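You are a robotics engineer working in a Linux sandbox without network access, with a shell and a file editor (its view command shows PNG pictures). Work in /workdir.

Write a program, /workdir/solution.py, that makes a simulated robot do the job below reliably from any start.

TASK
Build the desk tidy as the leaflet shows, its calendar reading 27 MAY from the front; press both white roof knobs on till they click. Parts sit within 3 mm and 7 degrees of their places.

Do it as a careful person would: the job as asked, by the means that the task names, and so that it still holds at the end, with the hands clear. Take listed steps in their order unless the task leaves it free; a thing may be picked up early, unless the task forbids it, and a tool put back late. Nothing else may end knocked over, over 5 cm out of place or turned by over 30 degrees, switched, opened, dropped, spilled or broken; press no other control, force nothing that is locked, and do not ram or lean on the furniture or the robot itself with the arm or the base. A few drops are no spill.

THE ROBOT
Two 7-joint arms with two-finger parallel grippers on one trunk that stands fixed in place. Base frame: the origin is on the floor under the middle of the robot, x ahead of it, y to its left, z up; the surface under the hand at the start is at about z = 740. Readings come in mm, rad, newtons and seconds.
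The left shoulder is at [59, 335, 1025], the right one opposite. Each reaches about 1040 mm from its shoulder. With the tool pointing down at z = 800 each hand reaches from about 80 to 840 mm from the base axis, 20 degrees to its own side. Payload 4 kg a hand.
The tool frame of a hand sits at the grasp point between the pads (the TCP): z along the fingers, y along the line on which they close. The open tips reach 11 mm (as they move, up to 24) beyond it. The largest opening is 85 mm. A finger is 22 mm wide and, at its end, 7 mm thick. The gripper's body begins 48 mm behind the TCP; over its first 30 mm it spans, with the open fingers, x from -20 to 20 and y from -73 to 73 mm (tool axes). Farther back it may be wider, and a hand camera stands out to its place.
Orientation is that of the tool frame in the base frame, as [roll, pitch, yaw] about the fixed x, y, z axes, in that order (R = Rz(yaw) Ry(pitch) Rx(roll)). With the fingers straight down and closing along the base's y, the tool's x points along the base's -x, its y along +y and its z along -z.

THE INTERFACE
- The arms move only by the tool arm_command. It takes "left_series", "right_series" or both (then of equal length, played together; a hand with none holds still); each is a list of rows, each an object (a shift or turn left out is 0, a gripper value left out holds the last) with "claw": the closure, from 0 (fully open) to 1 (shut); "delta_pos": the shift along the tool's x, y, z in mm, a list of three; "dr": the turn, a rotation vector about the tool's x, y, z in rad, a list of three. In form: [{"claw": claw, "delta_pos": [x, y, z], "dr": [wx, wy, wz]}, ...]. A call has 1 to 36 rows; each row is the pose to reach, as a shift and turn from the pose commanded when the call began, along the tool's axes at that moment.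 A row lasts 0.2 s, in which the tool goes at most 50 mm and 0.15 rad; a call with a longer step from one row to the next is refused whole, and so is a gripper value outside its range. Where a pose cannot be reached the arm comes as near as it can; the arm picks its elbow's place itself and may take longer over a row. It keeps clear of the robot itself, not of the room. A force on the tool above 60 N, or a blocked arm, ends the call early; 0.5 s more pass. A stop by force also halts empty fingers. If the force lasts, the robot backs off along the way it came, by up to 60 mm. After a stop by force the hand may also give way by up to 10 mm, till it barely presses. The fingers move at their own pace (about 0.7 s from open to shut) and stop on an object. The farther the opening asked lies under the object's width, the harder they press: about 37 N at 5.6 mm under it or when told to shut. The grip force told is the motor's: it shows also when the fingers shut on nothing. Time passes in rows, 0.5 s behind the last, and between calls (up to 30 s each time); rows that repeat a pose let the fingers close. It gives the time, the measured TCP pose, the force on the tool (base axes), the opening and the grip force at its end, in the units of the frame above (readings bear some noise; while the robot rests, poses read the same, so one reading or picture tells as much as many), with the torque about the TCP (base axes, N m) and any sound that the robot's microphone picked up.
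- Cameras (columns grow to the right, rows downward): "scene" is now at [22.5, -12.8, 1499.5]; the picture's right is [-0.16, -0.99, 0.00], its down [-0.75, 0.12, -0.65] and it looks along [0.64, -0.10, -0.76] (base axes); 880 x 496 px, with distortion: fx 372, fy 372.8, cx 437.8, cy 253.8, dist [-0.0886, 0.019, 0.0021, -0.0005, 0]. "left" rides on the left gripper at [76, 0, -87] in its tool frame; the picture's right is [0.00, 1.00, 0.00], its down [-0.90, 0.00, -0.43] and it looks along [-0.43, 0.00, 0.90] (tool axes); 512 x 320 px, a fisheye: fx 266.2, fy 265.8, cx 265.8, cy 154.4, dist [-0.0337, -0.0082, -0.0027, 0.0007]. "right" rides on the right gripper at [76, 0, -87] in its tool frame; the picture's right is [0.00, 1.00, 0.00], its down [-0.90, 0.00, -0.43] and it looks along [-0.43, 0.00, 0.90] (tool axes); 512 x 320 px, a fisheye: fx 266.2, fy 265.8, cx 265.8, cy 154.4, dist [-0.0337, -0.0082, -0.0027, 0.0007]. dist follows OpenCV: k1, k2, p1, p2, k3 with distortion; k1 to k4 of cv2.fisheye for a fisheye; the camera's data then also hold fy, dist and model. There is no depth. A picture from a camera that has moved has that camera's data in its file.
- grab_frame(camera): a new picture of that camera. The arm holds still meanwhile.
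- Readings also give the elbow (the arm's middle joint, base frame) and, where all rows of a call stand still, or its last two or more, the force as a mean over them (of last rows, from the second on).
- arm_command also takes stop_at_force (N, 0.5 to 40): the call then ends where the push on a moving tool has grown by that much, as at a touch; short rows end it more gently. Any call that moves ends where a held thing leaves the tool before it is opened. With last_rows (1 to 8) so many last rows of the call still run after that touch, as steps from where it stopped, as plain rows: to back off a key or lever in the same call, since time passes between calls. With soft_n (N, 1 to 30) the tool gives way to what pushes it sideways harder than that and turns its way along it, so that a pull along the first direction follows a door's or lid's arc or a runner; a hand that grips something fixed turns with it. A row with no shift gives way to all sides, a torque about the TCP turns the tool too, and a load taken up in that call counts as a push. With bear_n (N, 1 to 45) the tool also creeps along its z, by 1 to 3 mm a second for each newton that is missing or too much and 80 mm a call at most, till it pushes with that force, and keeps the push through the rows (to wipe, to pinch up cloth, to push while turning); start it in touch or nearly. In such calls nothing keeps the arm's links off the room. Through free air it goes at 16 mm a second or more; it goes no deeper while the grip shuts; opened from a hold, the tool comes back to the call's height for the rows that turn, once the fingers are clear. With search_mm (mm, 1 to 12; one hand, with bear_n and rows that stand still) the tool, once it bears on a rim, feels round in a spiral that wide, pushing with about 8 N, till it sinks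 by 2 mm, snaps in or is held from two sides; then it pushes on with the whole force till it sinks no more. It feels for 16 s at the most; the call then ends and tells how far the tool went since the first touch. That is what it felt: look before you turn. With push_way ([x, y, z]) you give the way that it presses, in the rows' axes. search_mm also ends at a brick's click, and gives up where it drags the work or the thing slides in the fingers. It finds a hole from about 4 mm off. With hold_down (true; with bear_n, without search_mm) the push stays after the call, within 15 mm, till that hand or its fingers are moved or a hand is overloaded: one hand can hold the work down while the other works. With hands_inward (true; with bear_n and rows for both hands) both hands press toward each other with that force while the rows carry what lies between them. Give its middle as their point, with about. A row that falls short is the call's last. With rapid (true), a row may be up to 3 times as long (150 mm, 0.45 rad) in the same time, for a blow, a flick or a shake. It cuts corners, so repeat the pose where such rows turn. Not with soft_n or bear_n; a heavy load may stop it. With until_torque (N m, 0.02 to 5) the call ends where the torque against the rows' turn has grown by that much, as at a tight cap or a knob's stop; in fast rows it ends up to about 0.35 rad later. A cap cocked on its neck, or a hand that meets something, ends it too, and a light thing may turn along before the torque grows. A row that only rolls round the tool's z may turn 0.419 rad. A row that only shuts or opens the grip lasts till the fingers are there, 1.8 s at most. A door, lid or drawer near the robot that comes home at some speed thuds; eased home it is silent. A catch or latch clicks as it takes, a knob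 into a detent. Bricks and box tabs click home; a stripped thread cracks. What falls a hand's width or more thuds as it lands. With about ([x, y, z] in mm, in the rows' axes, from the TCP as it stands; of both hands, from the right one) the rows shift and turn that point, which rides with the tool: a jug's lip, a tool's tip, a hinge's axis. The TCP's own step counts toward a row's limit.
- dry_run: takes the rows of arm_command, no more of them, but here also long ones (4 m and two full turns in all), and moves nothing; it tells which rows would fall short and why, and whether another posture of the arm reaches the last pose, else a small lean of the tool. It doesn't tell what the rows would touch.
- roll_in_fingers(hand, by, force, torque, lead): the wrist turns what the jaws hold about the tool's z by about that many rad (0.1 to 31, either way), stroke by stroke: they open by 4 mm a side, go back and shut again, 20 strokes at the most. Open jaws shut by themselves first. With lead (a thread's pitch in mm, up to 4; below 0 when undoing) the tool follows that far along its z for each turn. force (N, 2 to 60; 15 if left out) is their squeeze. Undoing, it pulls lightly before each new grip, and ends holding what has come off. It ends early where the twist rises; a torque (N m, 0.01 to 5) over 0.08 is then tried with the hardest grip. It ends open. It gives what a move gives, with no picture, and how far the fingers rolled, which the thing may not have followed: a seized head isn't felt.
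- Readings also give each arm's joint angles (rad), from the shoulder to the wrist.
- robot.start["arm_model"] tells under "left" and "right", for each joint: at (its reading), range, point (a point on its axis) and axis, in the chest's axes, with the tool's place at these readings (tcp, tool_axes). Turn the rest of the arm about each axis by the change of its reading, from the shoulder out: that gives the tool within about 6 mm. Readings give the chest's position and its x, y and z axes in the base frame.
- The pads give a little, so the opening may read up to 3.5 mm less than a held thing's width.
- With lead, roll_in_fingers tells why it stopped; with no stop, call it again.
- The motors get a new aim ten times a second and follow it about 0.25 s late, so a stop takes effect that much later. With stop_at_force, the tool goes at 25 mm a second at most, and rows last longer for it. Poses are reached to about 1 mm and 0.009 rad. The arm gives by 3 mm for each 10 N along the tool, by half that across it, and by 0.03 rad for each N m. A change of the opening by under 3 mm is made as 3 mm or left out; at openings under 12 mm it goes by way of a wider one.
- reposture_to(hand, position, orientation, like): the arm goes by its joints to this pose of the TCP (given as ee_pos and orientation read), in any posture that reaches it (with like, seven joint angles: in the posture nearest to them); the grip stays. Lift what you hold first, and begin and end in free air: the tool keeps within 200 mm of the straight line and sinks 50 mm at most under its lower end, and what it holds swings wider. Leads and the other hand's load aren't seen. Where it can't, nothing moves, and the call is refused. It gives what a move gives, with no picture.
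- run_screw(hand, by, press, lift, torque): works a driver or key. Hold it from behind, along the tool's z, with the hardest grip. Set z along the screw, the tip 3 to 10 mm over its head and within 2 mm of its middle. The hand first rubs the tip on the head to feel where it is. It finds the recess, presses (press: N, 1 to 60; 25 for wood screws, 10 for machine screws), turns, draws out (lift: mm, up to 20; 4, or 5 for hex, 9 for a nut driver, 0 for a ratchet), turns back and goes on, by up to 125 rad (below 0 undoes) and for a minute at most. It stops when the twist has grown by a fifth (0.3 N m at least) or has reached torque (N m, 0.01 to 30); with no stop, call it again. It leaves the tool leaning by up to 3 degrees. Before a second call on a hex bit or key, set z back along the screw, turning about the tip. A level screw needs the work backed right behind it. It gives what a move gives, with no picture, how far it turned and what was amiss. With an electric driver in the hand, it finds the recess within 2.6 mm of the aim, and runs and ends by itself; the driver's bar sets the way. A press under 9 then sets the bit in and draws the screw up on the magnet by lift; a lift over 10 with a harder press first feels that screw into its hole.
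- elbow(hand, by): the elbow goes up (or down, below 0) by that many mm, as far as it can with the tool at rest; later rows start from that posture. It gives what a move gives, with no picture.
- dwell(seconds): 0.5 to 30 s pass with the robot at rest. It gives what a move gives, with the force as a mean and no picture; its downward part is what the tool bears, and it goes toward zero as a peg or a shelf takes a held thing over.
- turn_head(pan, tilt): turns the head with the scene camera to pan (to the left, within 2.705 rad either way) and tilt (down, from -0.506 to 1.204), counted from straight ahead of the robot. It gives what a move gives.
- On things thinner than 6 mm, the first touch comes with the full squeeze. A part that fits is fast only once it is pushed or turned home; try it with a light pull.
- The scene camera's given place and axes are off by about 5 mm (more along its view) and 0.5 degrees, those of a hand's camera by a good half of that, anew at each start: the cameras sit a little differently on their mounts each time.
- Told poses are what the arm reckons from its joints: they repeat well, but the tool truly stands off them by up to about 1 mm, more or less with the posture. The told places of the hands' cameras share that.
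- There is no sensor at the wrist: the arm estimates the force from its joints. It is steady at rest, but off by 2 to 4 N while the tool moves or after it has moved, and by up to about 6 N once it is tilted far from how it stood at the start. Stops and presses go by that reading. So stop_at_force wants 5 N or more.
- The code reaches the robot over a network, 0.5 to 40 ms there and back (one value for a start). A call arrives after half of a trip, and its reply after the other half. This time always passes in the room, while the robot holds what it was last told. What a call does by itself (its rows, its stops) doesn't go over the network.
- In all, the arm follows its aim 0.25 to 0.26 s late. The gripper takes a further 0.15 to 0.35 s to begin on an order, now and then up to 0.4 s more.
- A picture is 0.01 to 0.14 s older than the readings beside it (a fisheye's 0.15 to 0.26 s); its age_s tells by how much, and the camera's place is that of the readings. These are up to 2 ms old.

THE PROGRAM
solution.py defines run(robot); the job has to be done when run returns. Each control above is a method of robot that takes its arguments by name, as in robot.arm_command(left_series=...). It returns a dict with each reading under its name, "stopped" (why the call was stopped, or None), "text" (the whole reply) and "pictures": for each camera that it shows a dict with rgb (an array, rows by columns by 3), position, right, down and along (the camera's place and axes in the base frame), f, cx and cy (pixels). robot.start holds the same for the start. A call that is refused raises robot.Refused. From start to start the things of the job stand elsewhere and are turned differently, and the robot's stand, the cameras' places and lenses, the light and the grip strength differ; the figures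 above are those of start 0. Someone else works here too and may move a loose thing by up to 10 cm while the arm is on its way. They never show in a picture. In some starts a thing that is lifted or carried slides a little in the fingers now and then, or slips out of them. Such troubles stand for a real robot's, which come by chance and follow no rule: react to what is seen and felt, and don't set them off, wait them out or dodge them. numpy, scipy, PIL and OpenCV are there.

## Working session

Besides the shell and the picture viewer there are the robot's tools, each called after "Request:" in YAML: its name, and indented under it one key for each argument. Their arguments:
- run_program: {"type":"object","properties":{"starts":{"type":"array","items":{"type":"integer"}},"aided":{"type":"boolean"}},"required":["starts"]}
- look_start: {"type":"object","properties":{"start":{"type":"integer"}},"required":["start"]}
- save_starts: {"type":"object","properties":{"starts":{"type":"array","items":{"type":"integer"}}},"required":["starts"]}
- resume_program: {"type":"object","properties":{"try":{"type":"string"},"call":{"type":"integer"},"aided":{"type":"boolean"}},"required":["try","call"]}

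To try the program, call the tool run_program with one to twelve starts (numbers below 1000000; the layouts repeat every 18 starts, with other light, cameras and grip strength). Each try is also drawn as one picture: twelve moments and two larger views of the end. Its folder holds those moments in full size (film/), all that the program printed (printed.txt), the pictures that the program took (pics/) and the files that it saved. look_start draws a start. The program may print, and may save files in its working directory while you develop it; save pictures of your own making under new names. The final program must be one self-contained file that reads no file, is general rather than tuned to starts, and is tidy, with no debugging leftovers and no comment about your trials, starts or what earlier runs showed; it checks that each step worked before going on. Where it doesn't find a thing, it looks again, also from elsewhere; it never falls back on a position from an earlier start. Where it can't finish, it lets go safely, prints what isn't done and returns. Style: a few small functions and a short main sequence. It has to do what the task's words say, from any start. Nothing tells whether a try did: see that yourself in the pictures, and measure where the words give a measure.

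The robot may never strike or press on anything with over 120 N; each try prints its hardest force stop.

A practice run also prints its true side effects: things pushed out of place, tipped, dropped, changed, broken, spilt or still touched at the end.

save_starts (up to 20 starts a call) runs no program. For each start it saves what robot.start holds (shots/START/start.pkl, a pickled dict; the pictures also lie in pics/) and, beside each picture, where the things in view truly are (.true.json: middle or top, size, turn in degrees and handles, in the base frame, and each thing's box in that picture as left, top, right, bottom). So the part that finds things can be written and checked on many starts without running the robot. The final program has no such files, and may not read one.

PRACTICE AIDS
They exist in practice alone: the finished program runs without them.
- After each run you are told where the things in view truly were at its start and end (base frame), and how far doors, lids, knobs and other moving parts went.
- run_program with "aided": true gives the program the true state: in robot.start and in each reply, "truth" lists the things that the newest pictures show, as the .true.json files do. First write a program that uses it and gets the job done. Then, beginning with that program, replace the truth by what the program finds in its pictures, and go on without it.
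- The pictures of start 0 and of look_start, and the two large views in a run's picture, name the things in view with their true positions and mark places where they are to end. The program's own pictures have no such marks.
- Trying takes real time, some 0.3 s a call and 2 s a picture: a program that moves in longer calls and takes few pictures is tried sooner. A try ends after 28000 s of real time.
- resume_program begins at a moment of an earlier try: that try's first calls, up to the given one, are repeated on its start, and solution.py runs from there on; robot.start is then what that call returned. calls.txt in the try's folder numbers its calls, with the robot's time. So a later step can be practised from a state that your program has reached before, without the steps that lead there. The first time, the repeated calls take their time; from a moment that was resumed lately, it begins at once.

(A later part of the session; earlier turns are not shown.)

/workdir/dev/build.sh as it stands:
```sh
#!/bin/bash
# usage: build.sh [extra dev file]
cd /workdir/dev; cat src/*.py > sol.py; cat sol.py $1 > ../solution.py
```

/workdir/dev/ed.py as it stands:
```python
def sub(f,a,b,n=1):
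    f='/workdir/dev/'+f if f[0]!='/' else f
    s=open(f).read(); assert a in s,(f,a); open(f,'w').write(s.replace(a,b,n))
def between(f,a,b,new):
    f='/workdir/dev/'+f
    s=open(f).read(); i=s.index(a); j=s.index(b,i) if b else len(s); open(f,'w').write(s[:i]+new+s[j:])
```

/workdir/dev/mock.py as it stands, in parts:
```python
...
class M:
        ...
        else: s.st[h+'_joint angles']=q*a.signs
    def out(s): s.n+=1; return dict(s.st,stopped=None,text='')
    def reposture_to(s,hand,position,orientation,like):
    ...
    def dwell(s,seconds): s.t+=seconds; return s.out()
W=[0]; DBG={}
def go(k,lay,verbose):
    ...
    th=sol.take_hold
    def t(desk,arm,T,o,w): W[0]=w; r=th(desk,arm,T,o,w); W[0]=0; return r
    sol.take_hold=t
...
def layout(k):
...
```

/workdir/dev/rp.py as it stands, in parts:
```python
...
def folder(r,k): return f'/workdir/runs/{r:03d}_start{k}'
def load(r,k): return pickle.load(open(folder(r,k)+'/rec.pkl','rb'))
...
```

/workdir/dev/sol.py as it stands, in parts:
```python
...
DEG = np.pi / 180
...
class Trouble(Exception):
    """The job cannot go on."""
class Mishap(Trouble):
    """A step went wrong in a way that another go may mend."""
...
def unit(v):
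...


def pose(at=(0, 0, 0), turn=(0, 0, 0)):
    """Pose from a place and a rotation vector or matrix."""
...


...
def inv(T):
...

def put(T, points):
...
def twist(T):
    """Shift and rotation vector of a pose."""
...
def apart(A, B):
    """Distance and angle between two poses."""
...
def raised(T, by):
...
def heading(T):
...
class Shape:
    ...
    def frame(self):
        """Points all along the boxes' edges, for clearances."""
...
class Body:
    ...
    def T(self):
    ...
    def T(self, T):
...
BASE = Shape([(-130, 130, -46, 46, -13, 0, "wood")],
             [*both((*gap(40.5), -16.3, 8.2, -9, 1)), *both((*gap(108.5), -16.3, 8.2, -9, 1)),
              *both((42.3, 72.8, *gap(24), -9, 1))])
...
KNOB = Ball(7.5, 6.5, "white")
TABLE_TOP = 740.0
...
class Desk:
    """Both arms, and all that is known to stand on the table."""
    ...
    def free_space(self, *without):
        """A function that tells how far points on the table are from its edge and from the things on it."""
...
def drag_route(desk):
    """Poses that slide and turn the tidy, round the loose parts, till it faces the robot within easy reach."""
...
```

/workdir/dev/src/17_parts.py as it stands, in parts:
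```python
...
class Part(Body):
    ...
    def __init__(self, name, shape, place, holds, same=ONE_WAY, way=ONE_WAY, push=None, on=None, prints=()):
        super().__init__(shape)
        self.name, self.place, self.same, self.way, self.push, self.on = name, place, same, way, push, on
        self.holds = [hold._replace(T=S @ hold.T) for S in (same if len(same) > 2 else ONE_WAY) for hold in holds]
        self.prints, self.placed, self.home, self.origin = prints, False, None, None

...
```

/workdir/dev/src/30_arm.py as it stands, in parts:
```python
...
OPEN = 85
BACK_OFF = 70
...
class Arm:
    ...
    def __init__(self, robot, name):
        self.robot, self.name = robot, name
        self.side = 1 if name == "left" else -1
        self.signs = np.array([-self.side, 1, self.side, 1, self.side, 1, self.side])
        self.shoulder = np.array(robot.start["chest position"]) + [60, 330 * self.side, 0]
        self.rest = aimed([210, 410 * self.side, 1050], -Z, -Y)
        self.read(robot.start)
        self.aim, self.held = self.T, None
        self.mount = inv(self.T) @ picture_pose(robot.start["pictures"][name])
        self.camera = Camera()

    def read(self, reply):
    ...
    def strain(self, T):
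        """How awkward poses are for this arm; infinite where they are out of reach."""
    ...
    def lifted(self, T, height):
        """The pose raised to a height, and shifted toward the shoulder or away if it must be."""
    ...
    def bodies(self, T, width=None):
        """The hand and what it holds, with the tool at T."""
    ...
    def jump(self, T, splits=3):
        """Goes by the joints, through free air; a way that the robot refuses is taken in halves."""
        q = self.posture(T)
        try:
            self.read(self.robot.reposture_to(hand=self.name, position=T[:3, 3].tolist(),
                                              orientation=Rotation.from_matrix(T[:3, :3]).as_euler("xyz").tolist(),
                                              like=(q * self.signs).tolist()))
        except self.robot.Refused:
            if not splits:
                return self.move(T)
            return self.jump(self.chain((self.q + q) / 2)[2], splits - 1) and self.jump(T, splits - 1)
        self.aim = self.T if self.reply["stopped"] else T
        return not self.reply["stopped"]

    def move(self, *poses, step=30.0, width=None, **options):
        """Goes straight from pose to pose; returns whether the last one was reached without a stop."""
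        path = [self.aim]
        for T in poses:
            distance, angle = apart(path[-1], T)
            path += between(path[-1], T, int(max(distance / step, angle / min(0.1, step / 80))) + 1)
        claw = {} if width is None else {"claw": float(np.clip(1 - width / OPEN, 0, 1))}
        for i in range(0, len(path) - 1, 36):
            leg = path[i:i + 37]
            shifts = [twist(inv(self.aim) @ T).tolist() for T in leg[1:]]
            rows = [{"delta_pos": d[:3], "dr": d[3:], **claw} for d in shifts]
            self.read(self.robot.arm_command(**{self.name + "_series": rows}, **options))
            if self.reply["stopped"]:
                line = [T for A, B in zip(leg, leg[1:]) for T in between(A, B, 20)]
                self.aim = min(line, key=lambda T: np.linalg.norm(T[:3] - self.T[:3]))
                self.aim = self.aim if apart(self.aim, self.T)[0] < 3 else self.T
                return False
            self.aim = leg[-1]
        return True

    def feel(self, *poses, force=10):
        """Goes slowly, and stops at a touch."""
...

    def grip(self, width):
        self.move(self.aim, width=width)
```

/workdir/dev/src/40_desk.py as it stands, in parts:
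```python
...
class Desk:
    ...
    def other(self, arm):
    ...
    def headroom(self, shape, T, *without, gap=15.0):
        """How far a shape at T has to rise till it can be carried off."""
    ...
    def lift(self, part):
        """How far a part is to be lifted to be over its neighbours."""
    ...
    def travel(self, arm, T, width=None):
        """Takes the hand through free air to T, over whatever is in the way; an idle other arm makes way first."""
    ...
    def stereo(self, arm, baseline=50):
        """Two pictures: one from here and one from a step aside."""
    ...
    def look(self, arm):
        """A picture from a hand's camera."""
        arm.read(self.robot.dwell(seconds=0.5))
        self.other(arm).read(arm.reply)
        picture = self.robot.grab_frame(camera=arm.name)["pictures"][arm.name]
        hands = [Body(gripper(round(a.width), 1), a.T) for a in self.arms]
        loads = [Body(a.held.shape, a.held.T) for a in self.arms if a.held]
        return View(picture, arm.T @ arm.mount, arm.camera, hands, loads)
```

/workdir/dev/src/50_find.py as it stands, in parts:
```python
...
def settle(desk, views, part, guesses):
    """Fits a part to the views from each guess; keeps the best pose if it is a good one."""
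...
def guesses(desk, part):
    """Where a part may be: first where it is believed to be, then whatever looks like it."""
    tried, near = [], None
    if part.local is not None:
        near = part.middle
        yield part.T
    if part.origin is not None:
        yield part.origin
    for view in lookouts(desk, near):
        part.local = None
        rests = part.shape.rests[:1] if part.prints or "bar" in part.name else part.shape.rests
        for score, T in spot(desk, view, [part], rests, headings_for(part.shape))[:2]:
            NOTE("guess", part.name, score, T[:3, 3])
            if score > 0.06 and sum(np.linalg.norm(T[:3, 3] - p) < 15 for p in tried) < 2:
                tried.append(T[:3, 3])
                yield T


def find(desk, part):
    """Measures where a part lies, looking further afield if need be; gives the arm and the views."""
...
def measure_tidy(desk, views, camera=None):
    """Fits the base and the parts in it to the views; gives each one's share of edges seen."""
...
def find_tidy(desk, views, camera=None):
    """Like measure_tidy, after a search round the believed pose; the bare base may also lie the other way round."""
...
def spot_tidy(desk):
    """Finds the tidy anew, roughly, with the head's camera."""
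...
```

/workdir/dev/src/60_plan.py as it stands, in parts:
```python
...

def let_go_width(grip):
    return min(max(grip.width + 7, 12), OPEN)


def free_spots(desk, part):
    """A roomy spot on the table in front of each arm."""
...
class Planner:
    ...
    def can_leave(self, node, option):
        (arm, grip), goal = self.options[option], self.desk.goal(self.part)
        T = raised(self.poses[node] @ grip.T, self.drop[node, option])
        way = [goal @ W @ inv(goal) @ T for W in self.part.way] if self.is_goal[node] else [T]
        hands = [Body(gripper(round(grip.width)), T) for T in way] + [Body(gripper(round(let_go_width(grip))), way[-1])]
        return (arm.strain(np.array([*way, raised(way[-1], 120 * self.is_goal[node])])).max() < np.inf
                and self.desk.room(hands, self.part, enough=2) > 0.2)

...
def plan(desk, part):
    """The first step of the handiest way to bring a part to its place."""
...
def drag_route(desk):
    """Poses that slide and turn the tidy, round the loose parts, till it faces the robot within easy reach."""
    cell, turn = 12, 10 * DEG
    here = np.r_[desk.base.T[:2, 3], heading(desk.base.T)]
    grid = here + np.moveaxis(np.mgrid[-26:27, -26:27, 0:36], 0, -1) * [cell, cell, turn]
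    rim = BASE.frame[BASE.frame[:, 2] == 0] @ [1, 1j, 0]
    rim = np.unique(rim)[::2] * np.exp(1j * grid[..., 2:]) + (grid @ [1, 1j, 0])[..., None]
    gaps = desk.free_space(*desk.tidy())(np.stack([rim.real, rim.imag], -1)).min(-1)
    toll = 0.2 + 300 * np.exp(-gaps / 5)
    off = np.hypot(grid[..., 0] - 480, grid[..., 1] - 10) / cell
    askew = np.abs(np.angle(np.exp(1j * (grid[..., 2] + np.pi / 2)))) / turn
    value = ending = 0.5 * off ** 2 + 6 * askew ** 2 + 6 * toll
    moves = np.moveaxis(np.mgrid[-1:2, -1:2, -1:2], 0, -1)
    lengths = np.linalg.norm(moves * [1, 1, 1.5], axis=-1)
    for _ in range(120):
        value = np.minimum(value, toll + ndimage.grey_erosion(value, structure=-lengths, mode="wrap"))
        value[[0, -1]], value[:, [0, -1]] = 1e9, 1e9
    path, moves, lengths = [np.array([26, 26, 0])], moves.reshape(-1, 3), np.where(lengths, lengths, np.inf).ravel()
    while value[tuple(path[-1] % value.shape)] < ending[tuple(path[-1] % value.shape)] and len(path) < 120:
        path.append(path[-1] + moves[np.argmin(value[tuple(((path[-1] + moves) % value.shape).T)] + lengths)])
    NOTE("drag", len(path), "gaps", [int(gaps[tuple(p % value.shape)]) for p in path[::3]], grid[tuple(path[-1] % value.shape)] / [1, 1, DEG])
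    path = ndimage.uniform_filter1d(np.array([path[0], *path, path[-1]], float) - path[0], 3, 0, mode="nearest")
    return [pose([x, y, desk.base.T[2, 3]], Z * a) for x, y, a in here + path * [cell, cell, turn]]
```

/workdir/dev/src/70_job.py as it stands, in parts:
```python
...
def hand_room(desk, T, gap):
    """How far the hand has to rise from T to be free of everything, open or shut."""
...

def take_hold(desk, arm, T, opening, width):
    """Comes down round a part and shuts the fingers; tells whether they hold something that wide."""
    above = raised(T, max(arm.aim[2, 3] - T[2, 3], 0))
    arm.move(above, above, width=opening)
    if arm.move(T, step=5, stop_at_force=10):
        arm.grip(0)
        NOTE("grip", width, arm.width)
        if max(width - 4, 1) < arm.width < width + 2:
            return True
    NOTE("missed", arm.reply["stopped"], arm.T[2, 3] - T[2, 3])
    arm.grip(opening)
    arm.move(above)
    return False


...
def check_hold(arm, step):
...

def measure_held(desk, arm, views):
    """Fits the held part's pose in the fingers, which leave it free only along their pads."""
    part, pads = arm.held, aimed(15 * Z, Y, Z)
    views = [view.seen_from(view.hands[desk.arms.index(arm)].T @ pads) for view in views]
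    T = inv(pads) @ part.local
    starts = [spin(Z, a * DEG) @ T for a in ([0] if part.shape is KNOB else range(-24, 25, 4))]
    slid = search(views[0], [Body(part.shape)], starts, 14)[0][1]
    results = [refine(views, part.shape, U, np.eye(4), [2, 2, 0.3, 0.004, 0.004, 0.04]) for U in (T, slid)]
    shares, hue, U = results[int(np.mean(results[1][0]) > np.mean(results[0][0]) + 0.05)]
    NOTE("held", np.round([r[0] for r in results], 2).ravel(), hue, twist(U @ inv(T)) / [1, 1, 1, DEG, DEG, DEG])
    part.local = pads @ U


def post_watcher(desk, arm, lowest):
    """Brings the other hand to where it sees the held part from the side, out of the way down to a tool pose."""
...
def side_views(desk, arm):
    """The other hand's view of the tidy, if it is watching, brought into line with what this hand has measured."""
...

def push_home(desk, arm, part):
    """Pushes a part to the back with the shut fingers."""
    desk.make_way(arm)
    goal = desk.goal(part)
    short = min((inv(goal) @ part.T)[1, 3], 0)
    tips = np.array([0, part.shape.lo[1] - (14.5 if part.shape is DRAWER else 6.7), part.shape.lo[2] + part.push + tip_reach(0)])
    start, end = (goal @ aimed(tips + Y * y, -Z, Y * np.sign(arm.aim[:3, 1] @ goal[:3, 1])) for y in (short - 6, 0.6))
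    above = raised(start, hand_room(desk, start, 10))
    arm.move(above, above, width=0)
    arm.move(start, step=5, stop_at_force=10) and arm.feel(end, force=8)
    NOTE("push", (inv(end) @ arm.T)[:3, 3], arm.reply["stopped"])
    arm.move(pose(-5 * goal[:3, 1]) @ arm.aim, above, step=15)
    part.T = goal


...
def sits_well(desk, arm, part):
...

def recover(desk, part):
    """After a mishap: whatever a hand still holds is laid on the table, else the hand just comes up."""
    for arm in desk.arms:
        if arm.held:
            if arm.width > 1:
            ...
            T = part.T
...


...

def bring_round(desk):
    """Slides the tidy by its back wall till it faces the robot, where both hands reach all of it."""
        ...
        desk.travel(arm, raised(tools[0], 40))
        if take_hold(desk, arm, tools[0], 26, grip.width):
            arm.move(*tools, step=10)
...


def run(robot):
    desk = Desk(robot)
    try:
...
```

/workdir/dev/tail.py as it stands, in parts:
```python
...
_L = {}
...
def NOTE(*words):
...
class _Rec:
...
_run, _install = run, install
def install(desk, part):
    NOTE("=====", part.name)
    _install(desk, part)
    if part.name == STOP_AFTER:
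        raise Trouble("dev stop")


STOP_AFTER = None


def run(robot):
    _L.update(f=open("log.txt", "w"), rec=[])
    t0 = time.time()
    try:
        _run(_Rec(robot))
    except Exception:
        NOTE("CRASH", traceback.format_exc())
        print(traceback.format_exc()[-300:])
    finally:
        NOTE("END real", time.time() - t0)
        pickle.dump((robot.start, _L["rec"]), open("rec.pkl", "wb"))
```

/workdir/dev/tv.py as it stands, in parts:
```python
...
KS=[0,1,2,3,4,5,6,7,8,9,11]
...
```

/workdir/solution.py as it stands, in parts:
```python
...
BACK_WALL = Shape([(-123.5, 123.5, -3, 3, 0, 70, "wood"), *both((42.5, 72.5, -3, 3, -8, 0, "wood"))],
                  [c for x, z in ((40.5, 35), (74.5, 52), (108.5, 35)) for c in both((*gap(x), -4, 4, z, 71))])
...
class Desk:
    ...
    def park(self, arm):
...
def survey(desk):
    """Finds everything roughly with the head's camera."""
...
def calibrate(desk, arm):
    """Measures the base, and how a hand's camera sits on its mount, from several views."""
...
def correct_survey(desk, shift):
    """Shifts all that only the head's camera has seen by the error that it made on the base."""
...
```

```bash
cd /workdir/dev; cat > /tmp/d2.py <<'E'
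import sys; sys.path.insert(0,'/workdir/dev')
from mock import *
for k in KS:
    L=layout(k)
    print(k,*['%s(%d,%d,%d)'%(n[:6],L[n][0,3],L[n][1,3],heading(L[n])/DEG) for n in ['drawer','shelf','green bar','blue bar','white bar','pink cube','cream cube','roof','left knob','right knob']])
E
python3 /tmp/d2.py; cat t10.py
```

```text
0 drawer(473,-416,178) shelf(436,-309,172) green (495,-209,-139) blue b(776,-400,-6) white (749,-456,-179) pink c(616,-178,-104) cream (615,-447,-92) roof(798,-281,89) left k(542,-435,-2) right (941,-337,3)
1 drawer(757,-423,-97) shelf(323,-364,-9) green (544,-146,51) blue b(439,-180,-75) white (859,-222,101) pink c(655,-575,-48) cream (517,-438,-91) roof(700,-273,-90) left k(500,-501,2) right (610,-436,-1)
2 drawer(515,-91,-12) shelf(475,-279,91) green (817,-557,126) blue b(458,51,-124) white (518,-518,-154) pink c(667,-332,-174) cream (610,-442,-91) roof(791,-277,-90) left k(705,-537,-4) right (872,-402,0)
3 drawer(670,-158,175) shelf(412,-374,108) green (557,-419,-64) blue b(429,63,-2) white (328,-174,72) pink c(622,-324,151) cream (571,-331,-95) roof(762,-173,-93) left k(446,-145,1) right (446,18,3)
4 drawer(463,14,-85) shelf(861,-344,125) green (720,-215,-112) blue b(571,-247,-152) white (689,-387,116) pink c(777,-490,-145) cream (614,-400,-91) roof(798,-234,90) left k(520,-407,0) right (813,-114,1)
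5 drawer(544,-587,-173) shelf(667,-615,6) green (341,-507,-85) blue b(872,-293,180) white (870,-524,-17) pink c(409,-395,-95) cream (570,-511,-89) roof(753,-345,-89) left k(546,-407,-4) right (713,-438,-4)
6 drawer(952,-310,175) shelf(831,-474,97) green (487,-293,-13) blue b(742,7,-94) white (556,-471,170) pink c(664,-184,108) cream (665,-392,-92) roof(847,-226,89) left k(580,-305,0) right (766,-122,2)
7 drawer(572,-212,-82) shelf(513,-37,-161) green (500,-470,113) blue b(531,-137,-1) white (725,-264,-4) pink c(416,-337,34) cream (480,-348,-90) roof(667,-184,88) left k(538,-363,1) right (794,-360,0)
8 drawer(629,-251,-155) shelf(498,-447,-10) green (745,-415,106) blue b(446,-255,-55) white (496,-327,-156) pink c(564,-124,33) cream (568,-342,-89) roof(751,-174,-89) left k(818,-69,-3) right (874,-313,2)
9 drawer(369,-58,46) shelf(845,-238,-82) green (404,-191,153) blue b(429,20,-7) white (553,-216,156) pink c(685,-477,-95) cream (511,-398,-90) roof(691,-232,-89) left k(444,-272,3) right (330,-176,-1)
11 drawer(889,-508,-25) shelf(664,-470,-8) green (362,-221,81) blue b(576,-78,2) white (639,-265,-168) pink c(479,-432,133) cream (574,-422,-91) roof(758,-258,-91) left k(596,-189,-4) right (519,-130,4)
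from tv import *
import sol
class R:
    def __init__(s,k): s.start=pickle.load(open(f'/workdir/shots/{k}/start.pkl','rb'))
NAMES={'desk tidy base':'base','tidy back wall':'back wall','little drawer':'drawer','calendar shelf':'shelf','green month bar':'green bar','blue month bar':'blue bar','white month bar':'white bar','pink date cube':'pink cube','cream date cube':'cream cube'}
if __name__=='__main__':
  ims=[]
  for k in KS:
    t0=time.time(); D=data(k); d=Desk(R(k)); v=mk(D['scene'][0],d.head); v.own=[a.bodies(a.rest)[0] for a in d.arms]
    ok=find_furniture(d,v); find_loose(d,v)
    print(k,ok,d.table.T[:2,3].round(),twist(d.head.T)[:3].round(),'leaf',(d.leaflet.T[:2,3]-d.table.T[:2,3]).round(),round(heading(d.leaflet.T)/DEG),'rack',(d.parts['left end wall'].middle-truth(D,'end wall')[0]['centre'])[:2].round(),end=' ')
    for n,m in NAMES.items():
        b=d.base if m=='base' else d.parts[m]; t=truth(D,n)
        if t: print(m[:4],'none' if b.local is None else '%.0f,%.0f'%(np.linalg.norm(b.middle[:2]-t[0]['centre'][:2]),(heading(b.T)/DEG-t[0]['yaw']+45)%90-45),end='; ')
    print([d.parts[n].middle[:2].round().tolist() if d.parts[n].local is not None else None for n in ('roof','cream cube','left knob','right knob')],'%.0fs'%(time.time()-t0))
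    ims.append(draw(v,d.things()+[d.table],s=2)[300:750,350:1550])
    pickle.dump({n:b.local for n,b in [*d.parts.items(),*((n,getattr(d,n)) for n in 'table leaflet mat rack stand base'.split())]},open(f'/tmp/lay{k}.pkl','wb'))
  for i in range(3): save(f'/tmp/a{i}.png',grid(ims[4*i:4*i+4],1) if 0 else grid([im[:,200:1100] for im in ims[4*i:4*i+4]],2))
```

```bash
cd /workdir/dev; cat > /tmp/d3.py <<'E'
import sys; sys.path.insert(0,'/workdir/dev')
from mock import *
L=layout(3); print(L['base'][:3,3],heading(L['base'])/DEG)
go(3,L,['drag','dragging'])
d=DBG['d']; print(d.base.T[:3,3],heading(d.base.T)/DEG)
for n in ['blue bar','right knob','left knob','white bar']: print(n,(inv(d.base.T)@d.parts[n].T)[:3,3])
E
python3 /tmp/d3.py
```

```text
[602.   74.  752.5] -89.99999999999999
   drag 14 gaps [30, 39, 34, 36, 39] [458.  38. -90.]
   dragging left 16 16 -31.7
   drag 1 gaps [39] [458.  38. -90.]
3 FAIL blue bar there is no way to grip the blue bar ['pick_up1509', 'plan1455']
[458.   38.  752.5] -89.99999999999999
blue bar [-25.  -29.   -6.5]
right knob [ 19.97 -11.52  -6.  ]
left knob [183.95 -11.65  -6.  ]
white bar [ 212.  -130.    -6.5]
```

```bash
cd /workdir/dev; cat > /tmp/d3.py <<'E'
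import sys; sys.path.insert(0,'/workdir/dev')
from mock import *
L=layout(3); m=M(3); d=Desk(m)
for n,T in L.items(): (d.parts[n] if n in d.parts else getattr(d,n)).local=T
f=d.free_space(d.base)
print(f(np.array([[429,63,0],[446,18,0],[412,63,0],[412,-90,0],[412,160,0.]])))
print(d.parts['blue bar'].T, d.table.T)
sol.NOTE=print
print(len(drag_route(d)))
E
python3 /tmp/d3.py
```

```text
[ 0.    0.    0.   54.53 90.  ]
[[  1.     0.03   0.   429.  ]
 [ -0.03   1.     0.    63.  ]
 [  0.     0.     1.   746.  ]
 [  0.     0.     0.     1.  ]] [[  1.     0.    -0.   631.76]
 [ -0.     1.     0.    69.03]
 [  0.    -0.     1.   740.  ]
 [  0.     0.     0.     1.  ]]
drag 14 gaps [30, 39, 34, 36, 39] [458.  38. -90.]
16
```

```bash
cd /workdir/dev; python3 - <<'E'
from ed import *
sub('src/60_plan.py','''    rim = BASE.frame[BASE.frame[:, 2] == 0] @ [1, 1j, 0]
    rim = np.unique(rim)[::2] * np.exp''','''    rim = np.array([x + 1j * y for x in np.linspace(-130, 130, 27) for y in np.linspace(-46, 46, 10)
                    if abs(x) == 130 or abs(y) == 46])
    rim = rim * np.exp''')
E
./build.sh tail.py; cat > /tmp/d3.py <<'E'
import sys; sys.path.insert(0,'/workdir/dev')
from mock import *
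for k in KS:
    L=layout(k); m=M(k); d=Desk(m)
    for n,T in L.items(): (d.parts[n] if n in d.parts else getattr(d,n)).local=T
    sol.NOTE=print
    print(k,L['base'][:2,3],round(heading(L['base'])/DEG),end=' '); drag_route(d)
E
python3 /tmp/d3.py
```

```text
0 [582. -36.] 154 drag 12 gaps [45, 78, 51, 60] [486.  12. 264.]
1 [472.  -4.] 5 drag 10 gaps [41, 56, 47, 33] [412.  20. 275.]
2 [695. -43.] -89 drag 7 gaps [18, 33, 24] [623. -19. -89.]
3 [602.  74.] -90 drag 6 gaps [30, 36] [542.  74. -90.]
4 [624.  13.] -81 drag 5 gaps [33, 39] [576.  13. 269.]
5 [540. -95.] -130 drag 9 gaps [41, 32, 68] [480.   1. -90.]
6 [576. -10.] -167 drag 9 gaps [21, 74, 96] [480.   2. -87.]
7 [479.  92.] -177 drag 9 gaps [47, 43, 47] [395.  56. -97.]
8 [472.  38.] -138 drag 5 gaps [90, 55] [460.  14. -98.]
9 [551.  13.] -90 drag 2 gaps [24] [539.  13. -90.]
11 [449.  39.] 11 drag 11 gaps [43, 39, 46, 38] [425.  15. 271.]
```

```bash
cd /workdir/dev; python3 - <<'E'
from ed import *
# arm: slips end a move at once
sub('src/30_arm.py','''        self.aim = self.T if self.reply["stopped"] else T
        return not self.reply["stopped"]
''','''        self.aim = self.T if self.reply["stopped"] else T
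        self.check_hold()
        return not self.reply["stopped"]
''')
sub('src/30_arm.py','''                self.aim = self.aim if apart(self.aim, self.T)[0] < 3 else self.T
                return False
            self.aim = leg[-1]
        return True
''','''                self.aim = self.aim if apart(self.aim, self.T)[0] < 3 else self.T
                break
            self.aim = leg[-1]
        self.check_hold()
        return not self.reply["stopped"]
''')
sub('src/30_arm.py','''    def grip(self, width):
''','''    def check_hold(self):
        """Notices the loss of the held part, which is then looked for under the hand."""
        part = self.held
        if part and ("left the tool" in (self.reply["stopped"] or "") or self.width < max(self.span - 4, 1)):
            self.release()
            part.local, part.lost_at = None, part.middle
            raise Mishap("it slipped out of the fingers")

    def release(self):
        part, self.held = self.held, None
        part.parent, part.local = None, part.T

    def grip(self, width):
''')
sub('src/30_arm.py','self.aim, self.held = self.T, None','self.aim, self.held, self.span = self.T, None, 0')
sub('src/17_parts.py','self.prints, self.placed, self.home, self.origin = prints, False, None, None','self.prints, self.placed, self.home, self.origin, self.lost_at = prints, False, None, None, None')
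sub('src/50_find.py','''    tried, near = [], None
''','''    tried, near = [], part.lost_at
''')
sub('src/40_desk.py','''        self.other(arm).read(arm.reply)
''','''        self.other(arm).read(arm.reply)
        for each in self.arms:
            each.check_hold()
''')
between('src/70_job.py','def take_hold','def measure_held','''def take_hold(arm, start, T, opening, width):
    """Comes in from start to round a part and shuts the fingers; tells whether they hold something that wide."""
    arm.move(start, start, width=opening)
    if arm.move(T, step=5, stop_at_force=10):
        arm.grip(0)
        NOTE("grip", width, arm.width)
        if max(width - 4, 1) < arm.width < width + 2:
            return True
    NOTE("missed", arm.reply["stopped"], arm.T[2, 3] - T[2, 3])
    arm.grip(opening)
    arm.move(start)
    return False


def attach(arm, part, grip, T):
    """Notes that a part is in the hand, which was sent to T for this grip; the pads have squared it up."""
    miss = twist(inv(arm.T) @ T) * [1, 0, 1, 0, 1, 0]
    part.parent, part.local, part.placed = arm, pose(miss[:3], miss[3:]) @ inv(grip.T), False
    arm.held, arm.span = part, grip.width


def pick_up(desk, part):
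    """Finds a part, grips it and lifts it; gives the planned step."""
    views = find(desk, part)
    step = plan(desk, part)
    arm, T, before = step.arm, step.take @ step.grip.T, part.T
    desk.travel(arm, arm.lifted(T, T[2, 3] + hand_room(desk, T, 15)), OPEN)
    if not settle(desk, [desk.look(arm), *views], part, [part.T]) and not part.racked:
        raise Mishap("it is no longer where it was")
    T, rise, part.origin = part.T @ inv(before) @ T, desk.lift(part), part.T
    if not take_hold(arm, arm.lifted(T, max(arm.aim[2, 3], T[2, 3])), T, step.opening, step.grip.width):
        raise Mishap("the fingers missed it")
    attach(arm, part, step.grip, T)
    arm.move(raised(T, 12), step=6) and arm.move(raised(T, rise), step=20)
    return step


''')
between('src/70_job.py','def let_go','def push_home','''def hand_over(desk, part, step):
    """Passes the held part to the other hand; gives that hand's step."""
    giver, (taker, grip, opening) = step.arm, step.then[:3]
    desk.travel(giver, step.leave @ inv(part.local))
    post_watcher(desk, giver, giver.aim)
    views = [desk.look(taker), desk.look(giver)]
    measure_held(desk, giver, views)
    desk.travel(taker, part.T @ grip.T @ pose(-Z * BACK_OFF), OPEN)
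    measure_held(desk, giver, [desk.look(taker), desk.look(giver)])
    T = part.T @ grip.T
    if not take_hold(taker, T @ pose(-Z * BACK_OFF), T, opening, grip.width):
        raise Mishap("the other hand missed it")
    giver.release()
    attach(taker, part, grip, T)
    giver.grip(min(step.grip.width + 16, OPEN))
    giver.move(giver.aim @ pose(-Z * BACK_OFF), step=15)
    return step.then


def let_go(desk, arm, width):
    """Opens the fingers and takes the hand up and away."""
    arm.move(arm.T)
    arm.release()
    arm.grip(min(width, OPEN))
    arm.move(raised(arm.aim, hand_room(desk, arm.aim, 12)), step=15)


def lay_down(desk, arm, place):
    """Lays the held part on the table."""
    part = arm.held
    desk.travel(arm, raised(place @ inv(part.local), desk.headroom(part.shape, place) + 20))
    measure_held(desk, arm, [desk.look(arm)])
    T = place @ inv(part.local)
    arm.move(raised(T, 10), step=5, stop_at_force=10) and arm.feel(raised(T, -0.5), force=7)
    let_go(desk, arm, arm.span + 16)
    part.T = raised(place, TABLE_TOP - put(place, part.shape.frame)[:, 2].min())


def put_away(desk, arm):
    """Lays a held part that cannot be set in on a free spot, as flat as the grip allows."""
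    part, options = arm.held, []
    arm.move(raised(arm.aim, desk.headroom(part.shape, part.T)), step=5, stop_at_force=20)
    middle = part.local @ pose(part.shape.middle)
    for at, *angles in itertools.product(free_spots(desk, part), range(0, 360, 45), range(125, 181, 11), range(0, 360, 45)):
        T = pose(turn=Rotation.from_euler("ZYZ", angles, True).as_matrix())
        T = pose(at - (T @ middle)[:3, 3]) @ T
        rise = TABLE_TOP + 1 - min(put(body.T, body.shape.box_corners)[:, 2].min() for body in arm.bodies(T))
        options.append((rise / 3 + arm.strain(raised(T, rise)) + arm.strain(raised(T, rise + 80)), raised(T, rise)))
    lay_down(desk, arm, min(options, key=lambda o: o[0])[1] @ part.local)


FEELERS = [(0, 0)] * 2 + [(r * np.cos(a), r * np.sin(a)) for r, n in ((0.8, 4), (1.4, 6)) for a in np.arange(n) * 2 * np.pi / n]


def lower(desk, arm, part, aside):
    """Leads the held part down its way, shifted a little to the side, till it is there or touches."""
    goal, end = desk.goal(part) @ pose([*aside, 0]), part.way[-1]
    height = (inv(goal) @ part.T)[2, 3] + 2.5
    way = [W for W in part.way if W[2, 3] < height] or [end]
    over = pose([*way[0][:2, 3], height], way[0][:3, :3])
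    arm.move(raised(arm.aim, 2.5), goal @ over @ inv(part.local), step=5)
    arm.feel(*(goal @ W @ inv(part.local) for W in [*way, raised(end, 0 if end[2, 3] else -2)]))
    NOTE("lower", tuple(aside), (inv(goal) @ part.T)[2, 3] - end[2, 3], arm.force, arm.reply["stopped"])


def is_down(desk, arm, part):
    short = (inv(desk.goal(part)) @ part.T)[2, 3] - part.way[-1][2, 3]
    return short < (9 if part.shape is KNOB else 1.6 if arm.reply["stopped"] else 2.2)


def press_on(desk, arm, part):
    """Presses the held knob down its peg."""
    arm.feel(raised(desk.goal(part), -12) @ inv(part.local), force=30)
    NOTE("press", (inv(desk.goal(part)) @ part.T)[2, 3], arm.force, arm.reply["text"][-300:])


def measure_both(desk, arm, views):
    """Measures the tidy and the held part, with a new picture from each hand."""
    views.append(desk.look(arm))
    measure_tidy(desk, views[-3:])
    measure_held(desk, arm, side_views(desk, arm) + views[-1:])


def line_up(desk, arm, part):
    """Brings the held part to just over its place; gives the views taken on the way."""
    def over(height):
        return raised(desk.goal(part) @ part.way[0] @ inv(part.local), height)

    mouth = desk.headroom(part.shape, desk.goal(part) @ part.way[0], gap=3.5)
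    desk.travel(arm, over(mouth + 32))
    views = desk.stereo(arm)
    if np.mean(measure_tidy(desk, views)) < 0.5 and not find_tidy(desk, views):
        spot_tidy(desk)
        raise Mishap("the tidy is no longer where it was")
    arm.move(over(mouth + 32), over(mouth + 14), step=15)
    post_watcher(desk, arm, over(0))
    for _ in range(3):
        measure_both(desk, arm, views)
        if np.dot(apart(arm.T, over(mouth + 14)), [1, 70]) < 4:
            break
        arm.move(over(mouth + 14), step=5)
    return views


def set_in(desk, arm, part):
    """Sets the held part in its place. Where it meets a rim, it is measured again and tried a little to the side."""
    views = line_up(desk, arm, part)
    for aside in FEELERS:
        lower(desk, arm, part, aside)
        if is_down(desk, arm, part):
            break
        measure_both(desk, arm, views)
        if is_down(desk, arm, part):
            break
    else:
        arm.move(raised(arm.aim, desk.headroom(part.shape, part.T)), step=5, stop_at_force=20)
        raise Mishap("it does not go in")
    if part.shape is KNOB:
        press_on(desk, arm, part)
    let_go(desk, arm, let_go_width(arm.span))
    part.parent, part.placed = desk.base, True
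    part.T = desk.goal(part) @ pose(part.way[-1][:3, 3] * [1, 1, 0])
    if part.push and part.way[-1][1, 3] < -2:
        push_home(desk, arm, part)


''')
sub('src/60_plan.py','''def let_go_width(grip):
    return min(max(grip.width + 7, 12), OPEN)''','''def let_go_width(span):
    return min(max(span + 7, 12), OPEN)''')
sub('src/60_plan.py','let_go_width(grip))','let_go_width(grip.width))')
between('src/70_job.py','def recover','def bring_round','''def deliver(desk, part, step):
    """Does with the held part what the step says; tells whether it has been set in."""
    if step.then:
        step = hand_over(desk, part, step)
    if not step.final:
        return lay_down(desk, step.arm, step.leave)
    part.local = part.local @ inv(step.leave) @ desk.goal(part)
    for last in (False, False, True):
        try:
            set_in(desk, step.arm, part)
            return True
        except Mishap as why:
            if last or not step.arm.held:
                raise
            print(f"{part.name}: {why}; trying again")


def install(desk, part):
    """Puts one part in its place and sees that it sits there."""
    for _ in range(12):
        try:
            for arm in desk.arms:
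                if arm.held:
                    put_away(desk, arm)
            step = pick_up(desk, part)
            if deliver(desk, part, step):
                if not sits_well(desk, (step.then or step).arm, part):
                    NOTE("BAD", part.name)
                return
        except Mishap as why:
            NOTE("MISHAP", why)
            print(f"{part.name}: {why}; trying again")
    raise Trouble(f"the {part.name} would not go in its place")


''')
sub('src/70_job.py','if take_hold(desk, arm, tools[0], 26, grip.width):','if take_hold(arm, arm.aim, tools[0], 26, grip.width):')
sub('mock.py','def t(desk,arm,T,o,w): W[0]=w; r=th(desk,arm,T,o,w)','def t(arm,S,T,o,w): W[0]=w; r=th(arm,S,T,o,w)')
sub('mock.py',"return dict(s.st,stopped=None,text='')","return dict(s.st,stopped=None,text='')")
E
./build.sh tail.py; (time python3 mock.py plan,handover,travel,MISHAP 0 2 3) > /tmp/m1.txt 2>&1 & (python3 mock.py plan,handover,travel,MISHAP 4 6 7) > /tmp/m2.txt 2>&1; wait; cat /tmp/m1.txt /tmp/m2.txt
```

```text
   plan back wall right slack 6.0 w 6 final True tilts [31. 30.]
   travel right 1 17.9 18
   travel right 3 17.6 18
   travel left 3 17.0 18
   travel left 3 14.7 18
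   handover -1.2 [480. 232. 910.] [ 0.    0.71 -0.71] [-0.   -0.71 -0.71]
   plan cream cube right slack 0.0 w 36.0 final False tilts [0. 0.]
   travel left 3 1.8 9.2
   MISHAP the left arm has no free way
cream cube: the left arm has no free way; trying again
   plan cream cube right slack 0.0 w 36.0 final False tilts [35. 55.]
   plan roof right slack -15.0 w 58 final True tilts [30. 30.]
   plan right knob right slack 0.0 w 15 final True tilts [30. 30.]
0 OK sim 1207 calls 682
   plan back wall left slack 3.0 w 6 final True tilts [50. 50.]
   plan green bar right slack 15.0 w 12 final True tilts [15. 15.]
   handover -1.1 [456. 232. 910.] [ 0.    0.71 -0.71] [-0.   -0.71 -0.71]
   plan cream cube right slack 0.0 w 36.0 final False tilts [0. 0.]
   travel left 3 2.3 9.2
   MISHAP the left arm has no free way
cream cube: the left arm has no free way; trying again
   plan cream cube left slack 0.0 w 36.0 final False tilts [45. 45.]
   plan roof right slack -15.0 w 58 final True tilts [15. 15.]
   plan right knob right slack 0.0 w 15 final True tilts [30. 30.]
2 OK sim 1218 calls 670
   travel left 3 13.3 18
   travel left 1 10.1 18
   plan cream cube right slack -15.0 w 36.0 final False tilts [35. 55.]
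3 OK sim 1192 calls 667

real	2m12.545s
user	2m9.880s
sys	0m1.491s
   plan back wall left slack 0.0 w 6 final True tilts [30. 30.]
   plan shelf right slack 0.0 w 5.9 final False tilts [35. 35.]
   plan pink cube right slack -15.0 w 36 final True tilts [15. 15.]
   handover -1.2 [480. 232. 910.] [ 0.    0.71 -0.71] [-0.   -0.71 -0.71]
   plan cream cube right slack 0.0 w 36.0 final False tilts [0. 0.]
   travel left 3 1.5 9.2
   MISHAP the left arm has no free way
cream cube: the left arm has no free way; trying again
   plan cream cube right slack 0.0 w 36.0 final False tilts [35. 55.]
   plan roof right slack -15.0 w 58 final True tilts [30. 30.]
4 OK sim 1235 calls 704
   plan back wall left slack 3.0 w 6 final True tilts [50. 50.]
   plan drawer right slack 0.0 w 57.0 final False tilts [35. 35.]
   plan shelf right slack 0.0 w 50.0 final False tilts [20. 20.]
   handover -1.2 [468. 232. 910.] [ 0.    0.71 -0.71] [-0.   -0.71 -0.71]
   plan cream cube right slack 0.0 w 36.0 final False tilts [0. 0.]
   travel left 3 1.8 9.2
   MISHAP the left arm has no free way
cream cube: the left arm has no free way; trying again
   plan cream cube right slack 0.0 w 36.0 final False tilts [35. 55.]
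   plan roof right slack -30.0 w 58 final True tilts [30. 30.]
6 OK sim 1370 calls 736
   plan drawer right slack -15.0 w 63 final True tilts [15. 15.]
   travel left 3 -3.2 18
   travel left 1 4.3 18
   travel left 3 -8.4 18
   travel left 3 8.4 18
   travel left 3 10.6 18
   travel left 2 16.2 18
   plan cream cube right slack 0.0 w 36.0 final False tilts [45. 45.]
   travel left 3 6.6 18
   travel left 3 7.0 18
   travel left 3 3.4 18
7 OK sim 1139 calls 636
```

```bash
cd /workdir/dev; python3 - <<'E'
from ed import *
between('src/40_desk.py','        for back, height in itertools.product((0, 90)','            joints = [arm.q','''        for (inward, back), height in itertools.product(((0, 0), (0, 110), (90, 0)), (0, 860, 910, 960, 1010, 1070)):
            ends = [U if U is arm.rest else pose(unit((arm.shoulder - U[:3, 3]) * [1, 1, 0]) * inward) @ U @ pose(-Z * back)
                    for U in (arm.aim, T)]
            route = [arm.lifted(U, max(height, U[2, 3])) for U in ends if inward or back or U[2, 3] < height] + [T]
''')
E
./build.sh tail.py; (time python3 mock.py handover,travel,MISHAP 0 2 ) > /tmp/m1.txt 2>&1 & (python3 mock.py handover,travel,MISHAP 4 6 7) > /tmp/m2.txt 2>&1; wait; cat /tmp/m1.txt /tmp/m2.txt
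```

```text
   travel right 1 17.9 18
   travel right 3 17.6 18
   handover -1.2 [480. 232. 910.] [ 0.    0.71 -0.71] [-0.   -0.71 -0.71]
0 OK sim 1151 calls 647
   handover -1.1 [456. 232. 910.] [ 0.    0.71 -0.71] [-0.   -0.71 -0.71]
2 OK sim 1167 calls 637

real	1m46.270s
user	1m44.610s
sys	0m0.705s
   handover -1.2 [480. 232. 910.] [ 0.    0.71 -0.71] [-0.   -0.71 -0.71]
4 OK sim 1193 calls 672
   handover -1.2 [468. 232. 910.] [ 0.    0.71 -0.71] [-0.   -0.71 -0.71]
6 OK sim 1305 calls 700
   travel left 3 -3.2 18
   travel left 1 4.3 18
   travel left 3 -8.4 18
   travel left 3 8.4 18
   travel left 3 10.6 18
   travel left 2 16.2 18
   travel left 3 6.6 18
   travel left 3 7.0 18
   travel left 3 3.4 18
7 OK sim 1139 calls 636
```

```bash
cd /workdir/dev; python3 - <<'E'
from ed import *
sub('tail.py','''    NOTE("=====", part.name)
''','''    NOTE("=====", part.name)
    _L["states"][part.name] = len(_L["rec"]), _state(desk)
''')
sub('tail.py','''STOP_AFTER = None
''','''STOP_AFTER = None
RESUME = None
_NAMES = "table leaflet mat rack stand base".split()


def _state(desk):
    return copy.deepcopy(dict(
        bodies={n: getattr(desk, n).local for n in _NAMES},
        parts={n: (None if p.local is None else p.T, p.placed, p.home, p.origin) for n, p in desk.parts.items()},
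        cams=[(c.local, c.grey, c.bright) for c in [desk.head, *(a.camera for a in desk.arms)]],
        arms=[(None if a.aim is a.rest else a.aim, a.mount) for a in desk.arms]))


def _restore(robot, state, start):
    now, robot.start = robot.dwell(seconds=0.5), start
    desk = Desk(robot)
    for n, T in state["bodies"].items():
        getattr(desk, n).local = T
    for n, (T, placed, home, origin) in state["parts"].items():
        p = desk.parts[n]
        p.placed, p.home, p.origin, p.parent = placed, home, origin, desk.base if placed else None
        if T is not None:
            p.T = T
    for c, s in zip([desk.head, *(a.camera for a in desk.arms)], state["cams"]):
        c.local, c.grey, c.bright = s
    for a, (aim, mount) in zip(desk.arms, state["arms"]):
        a.read(now)
        a.aim, a.mount = a.rest if aim is None else aim, mount
    return desk


def experiment(desk):
    build(desk)
''')
sub('tail.py','_L.update(f=open("log.txt", "w"), rec=[])','_L.update(f=open("log.txt", "w"), rec=[], states={})')
sub('tail.py','        _run(_Rec(robot))\n','''        if RESUME:
            try:
                experiment(_restore(_Rec(robot), *RESUME))
            except Trouble as why:
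                NOTE("TROUBLE", why)
        else:
            _run(_Rec(robot))
''')
sub('tail.py','''        pickle.dump((robot.start, _L["rec"]), open("rec.pkl", "wb"))''','''        pickle.dump((robot.start, _L["rec"]), open("rec.pkl", "wb"))
        pickle.dump((_L["states"], RESUME), open("states.pkl", "wb"))''')
between('src/70_job.py','def run(robot)',None,'''def build(desk):
    for part in desk.parts.values():
        if not part.placed:
            install(desk, part)
            if part.shape is BACK_WALL:
                bring_round(desk)


def withdraw(desk):
    """Lays down whatever is still held, and takes both hands out of the way."""
    for arm in sorted(desk.arms, key=lambda arm: arm.held is not None):
        try:
            if arm.held:
                put_away(desk, arm)
            desk.park(arm)
        except (Trouble, desk.robot.Refused) as why:
            print("Not withdrawn:", why)


def run(robot):
    desk = Desk(robot)
    try:
        survey(desk)
        rough = desk.base.middle
        for arm in desk.arms:
            calibrate(desk, arm)
        correct_survey(desk, (desk.base.middle - rough) * [1, 1, 0])
        build(desk)
    except (Trouble, robot.Refused) as why:
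        print("Stopped:", why)
        print("Not done:", ", ".join(part.name for part in desk.parts.values() if not part.placed))
    withdraw(desk)
''')
E
cat > resume.py <<'E'
# resume.py run start "part name" [experiment file]: builds ../solution.py to go on from that part
import sys,pickle,base64,subprocess
from rp import folder,load
r,k,name=int(sys.argv[1]),int(sys.argv[2]),sys.argv[3]
states,old=pickle.load(open(folder(r,k)+'/states.pkl','rb')); n,state=states[name]
start=old[1] if old else load(r,k)[0]
start={a:b for a,b in start.items() if a not in('truth',)}; start['pictures']={c:{a:b for a,b in p.items() if a!='rgb'} for c,p in start['pictures'].items()}
subprocess.run(['./build.sh','tail.py'])
with open('../solution.py','a') as f:
    f.write('\nimport base64\nRESUME = pickle.loads(base64.b64decode(%r))\n'%base64.b64encode(pickle.dumps((state,start))))
    for x in sys.argv[4:]: f.write(open(x).read())
print('call',n, 'refused before:',sum(isinstance(c[2],str) for c in load(r,k)[1][:n]))
E
./build.sh tail.py; head -5 ../runs/013_start5/calls.txt; tail -2 ../runs/013_start5/calls.txt;  tail -3 ../runs/013_start5/log.txt; python3 -c "import sys; sys.path.insert(0,'..'); import solution"
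```

```text
1 6.8 s reposture_to
2 16.7 s reposture_to
3 17.7 s turn_head
4 17.8 s grab_frame
5 48.8 s reposture_to
670 985.8 s grab_frame
671 991.3 s reposture_to
670@986 shares [array([0.95, 0.99])]
670@986 settle blue bar 0.95 0.92 1
671@991 END real 1732.88
```

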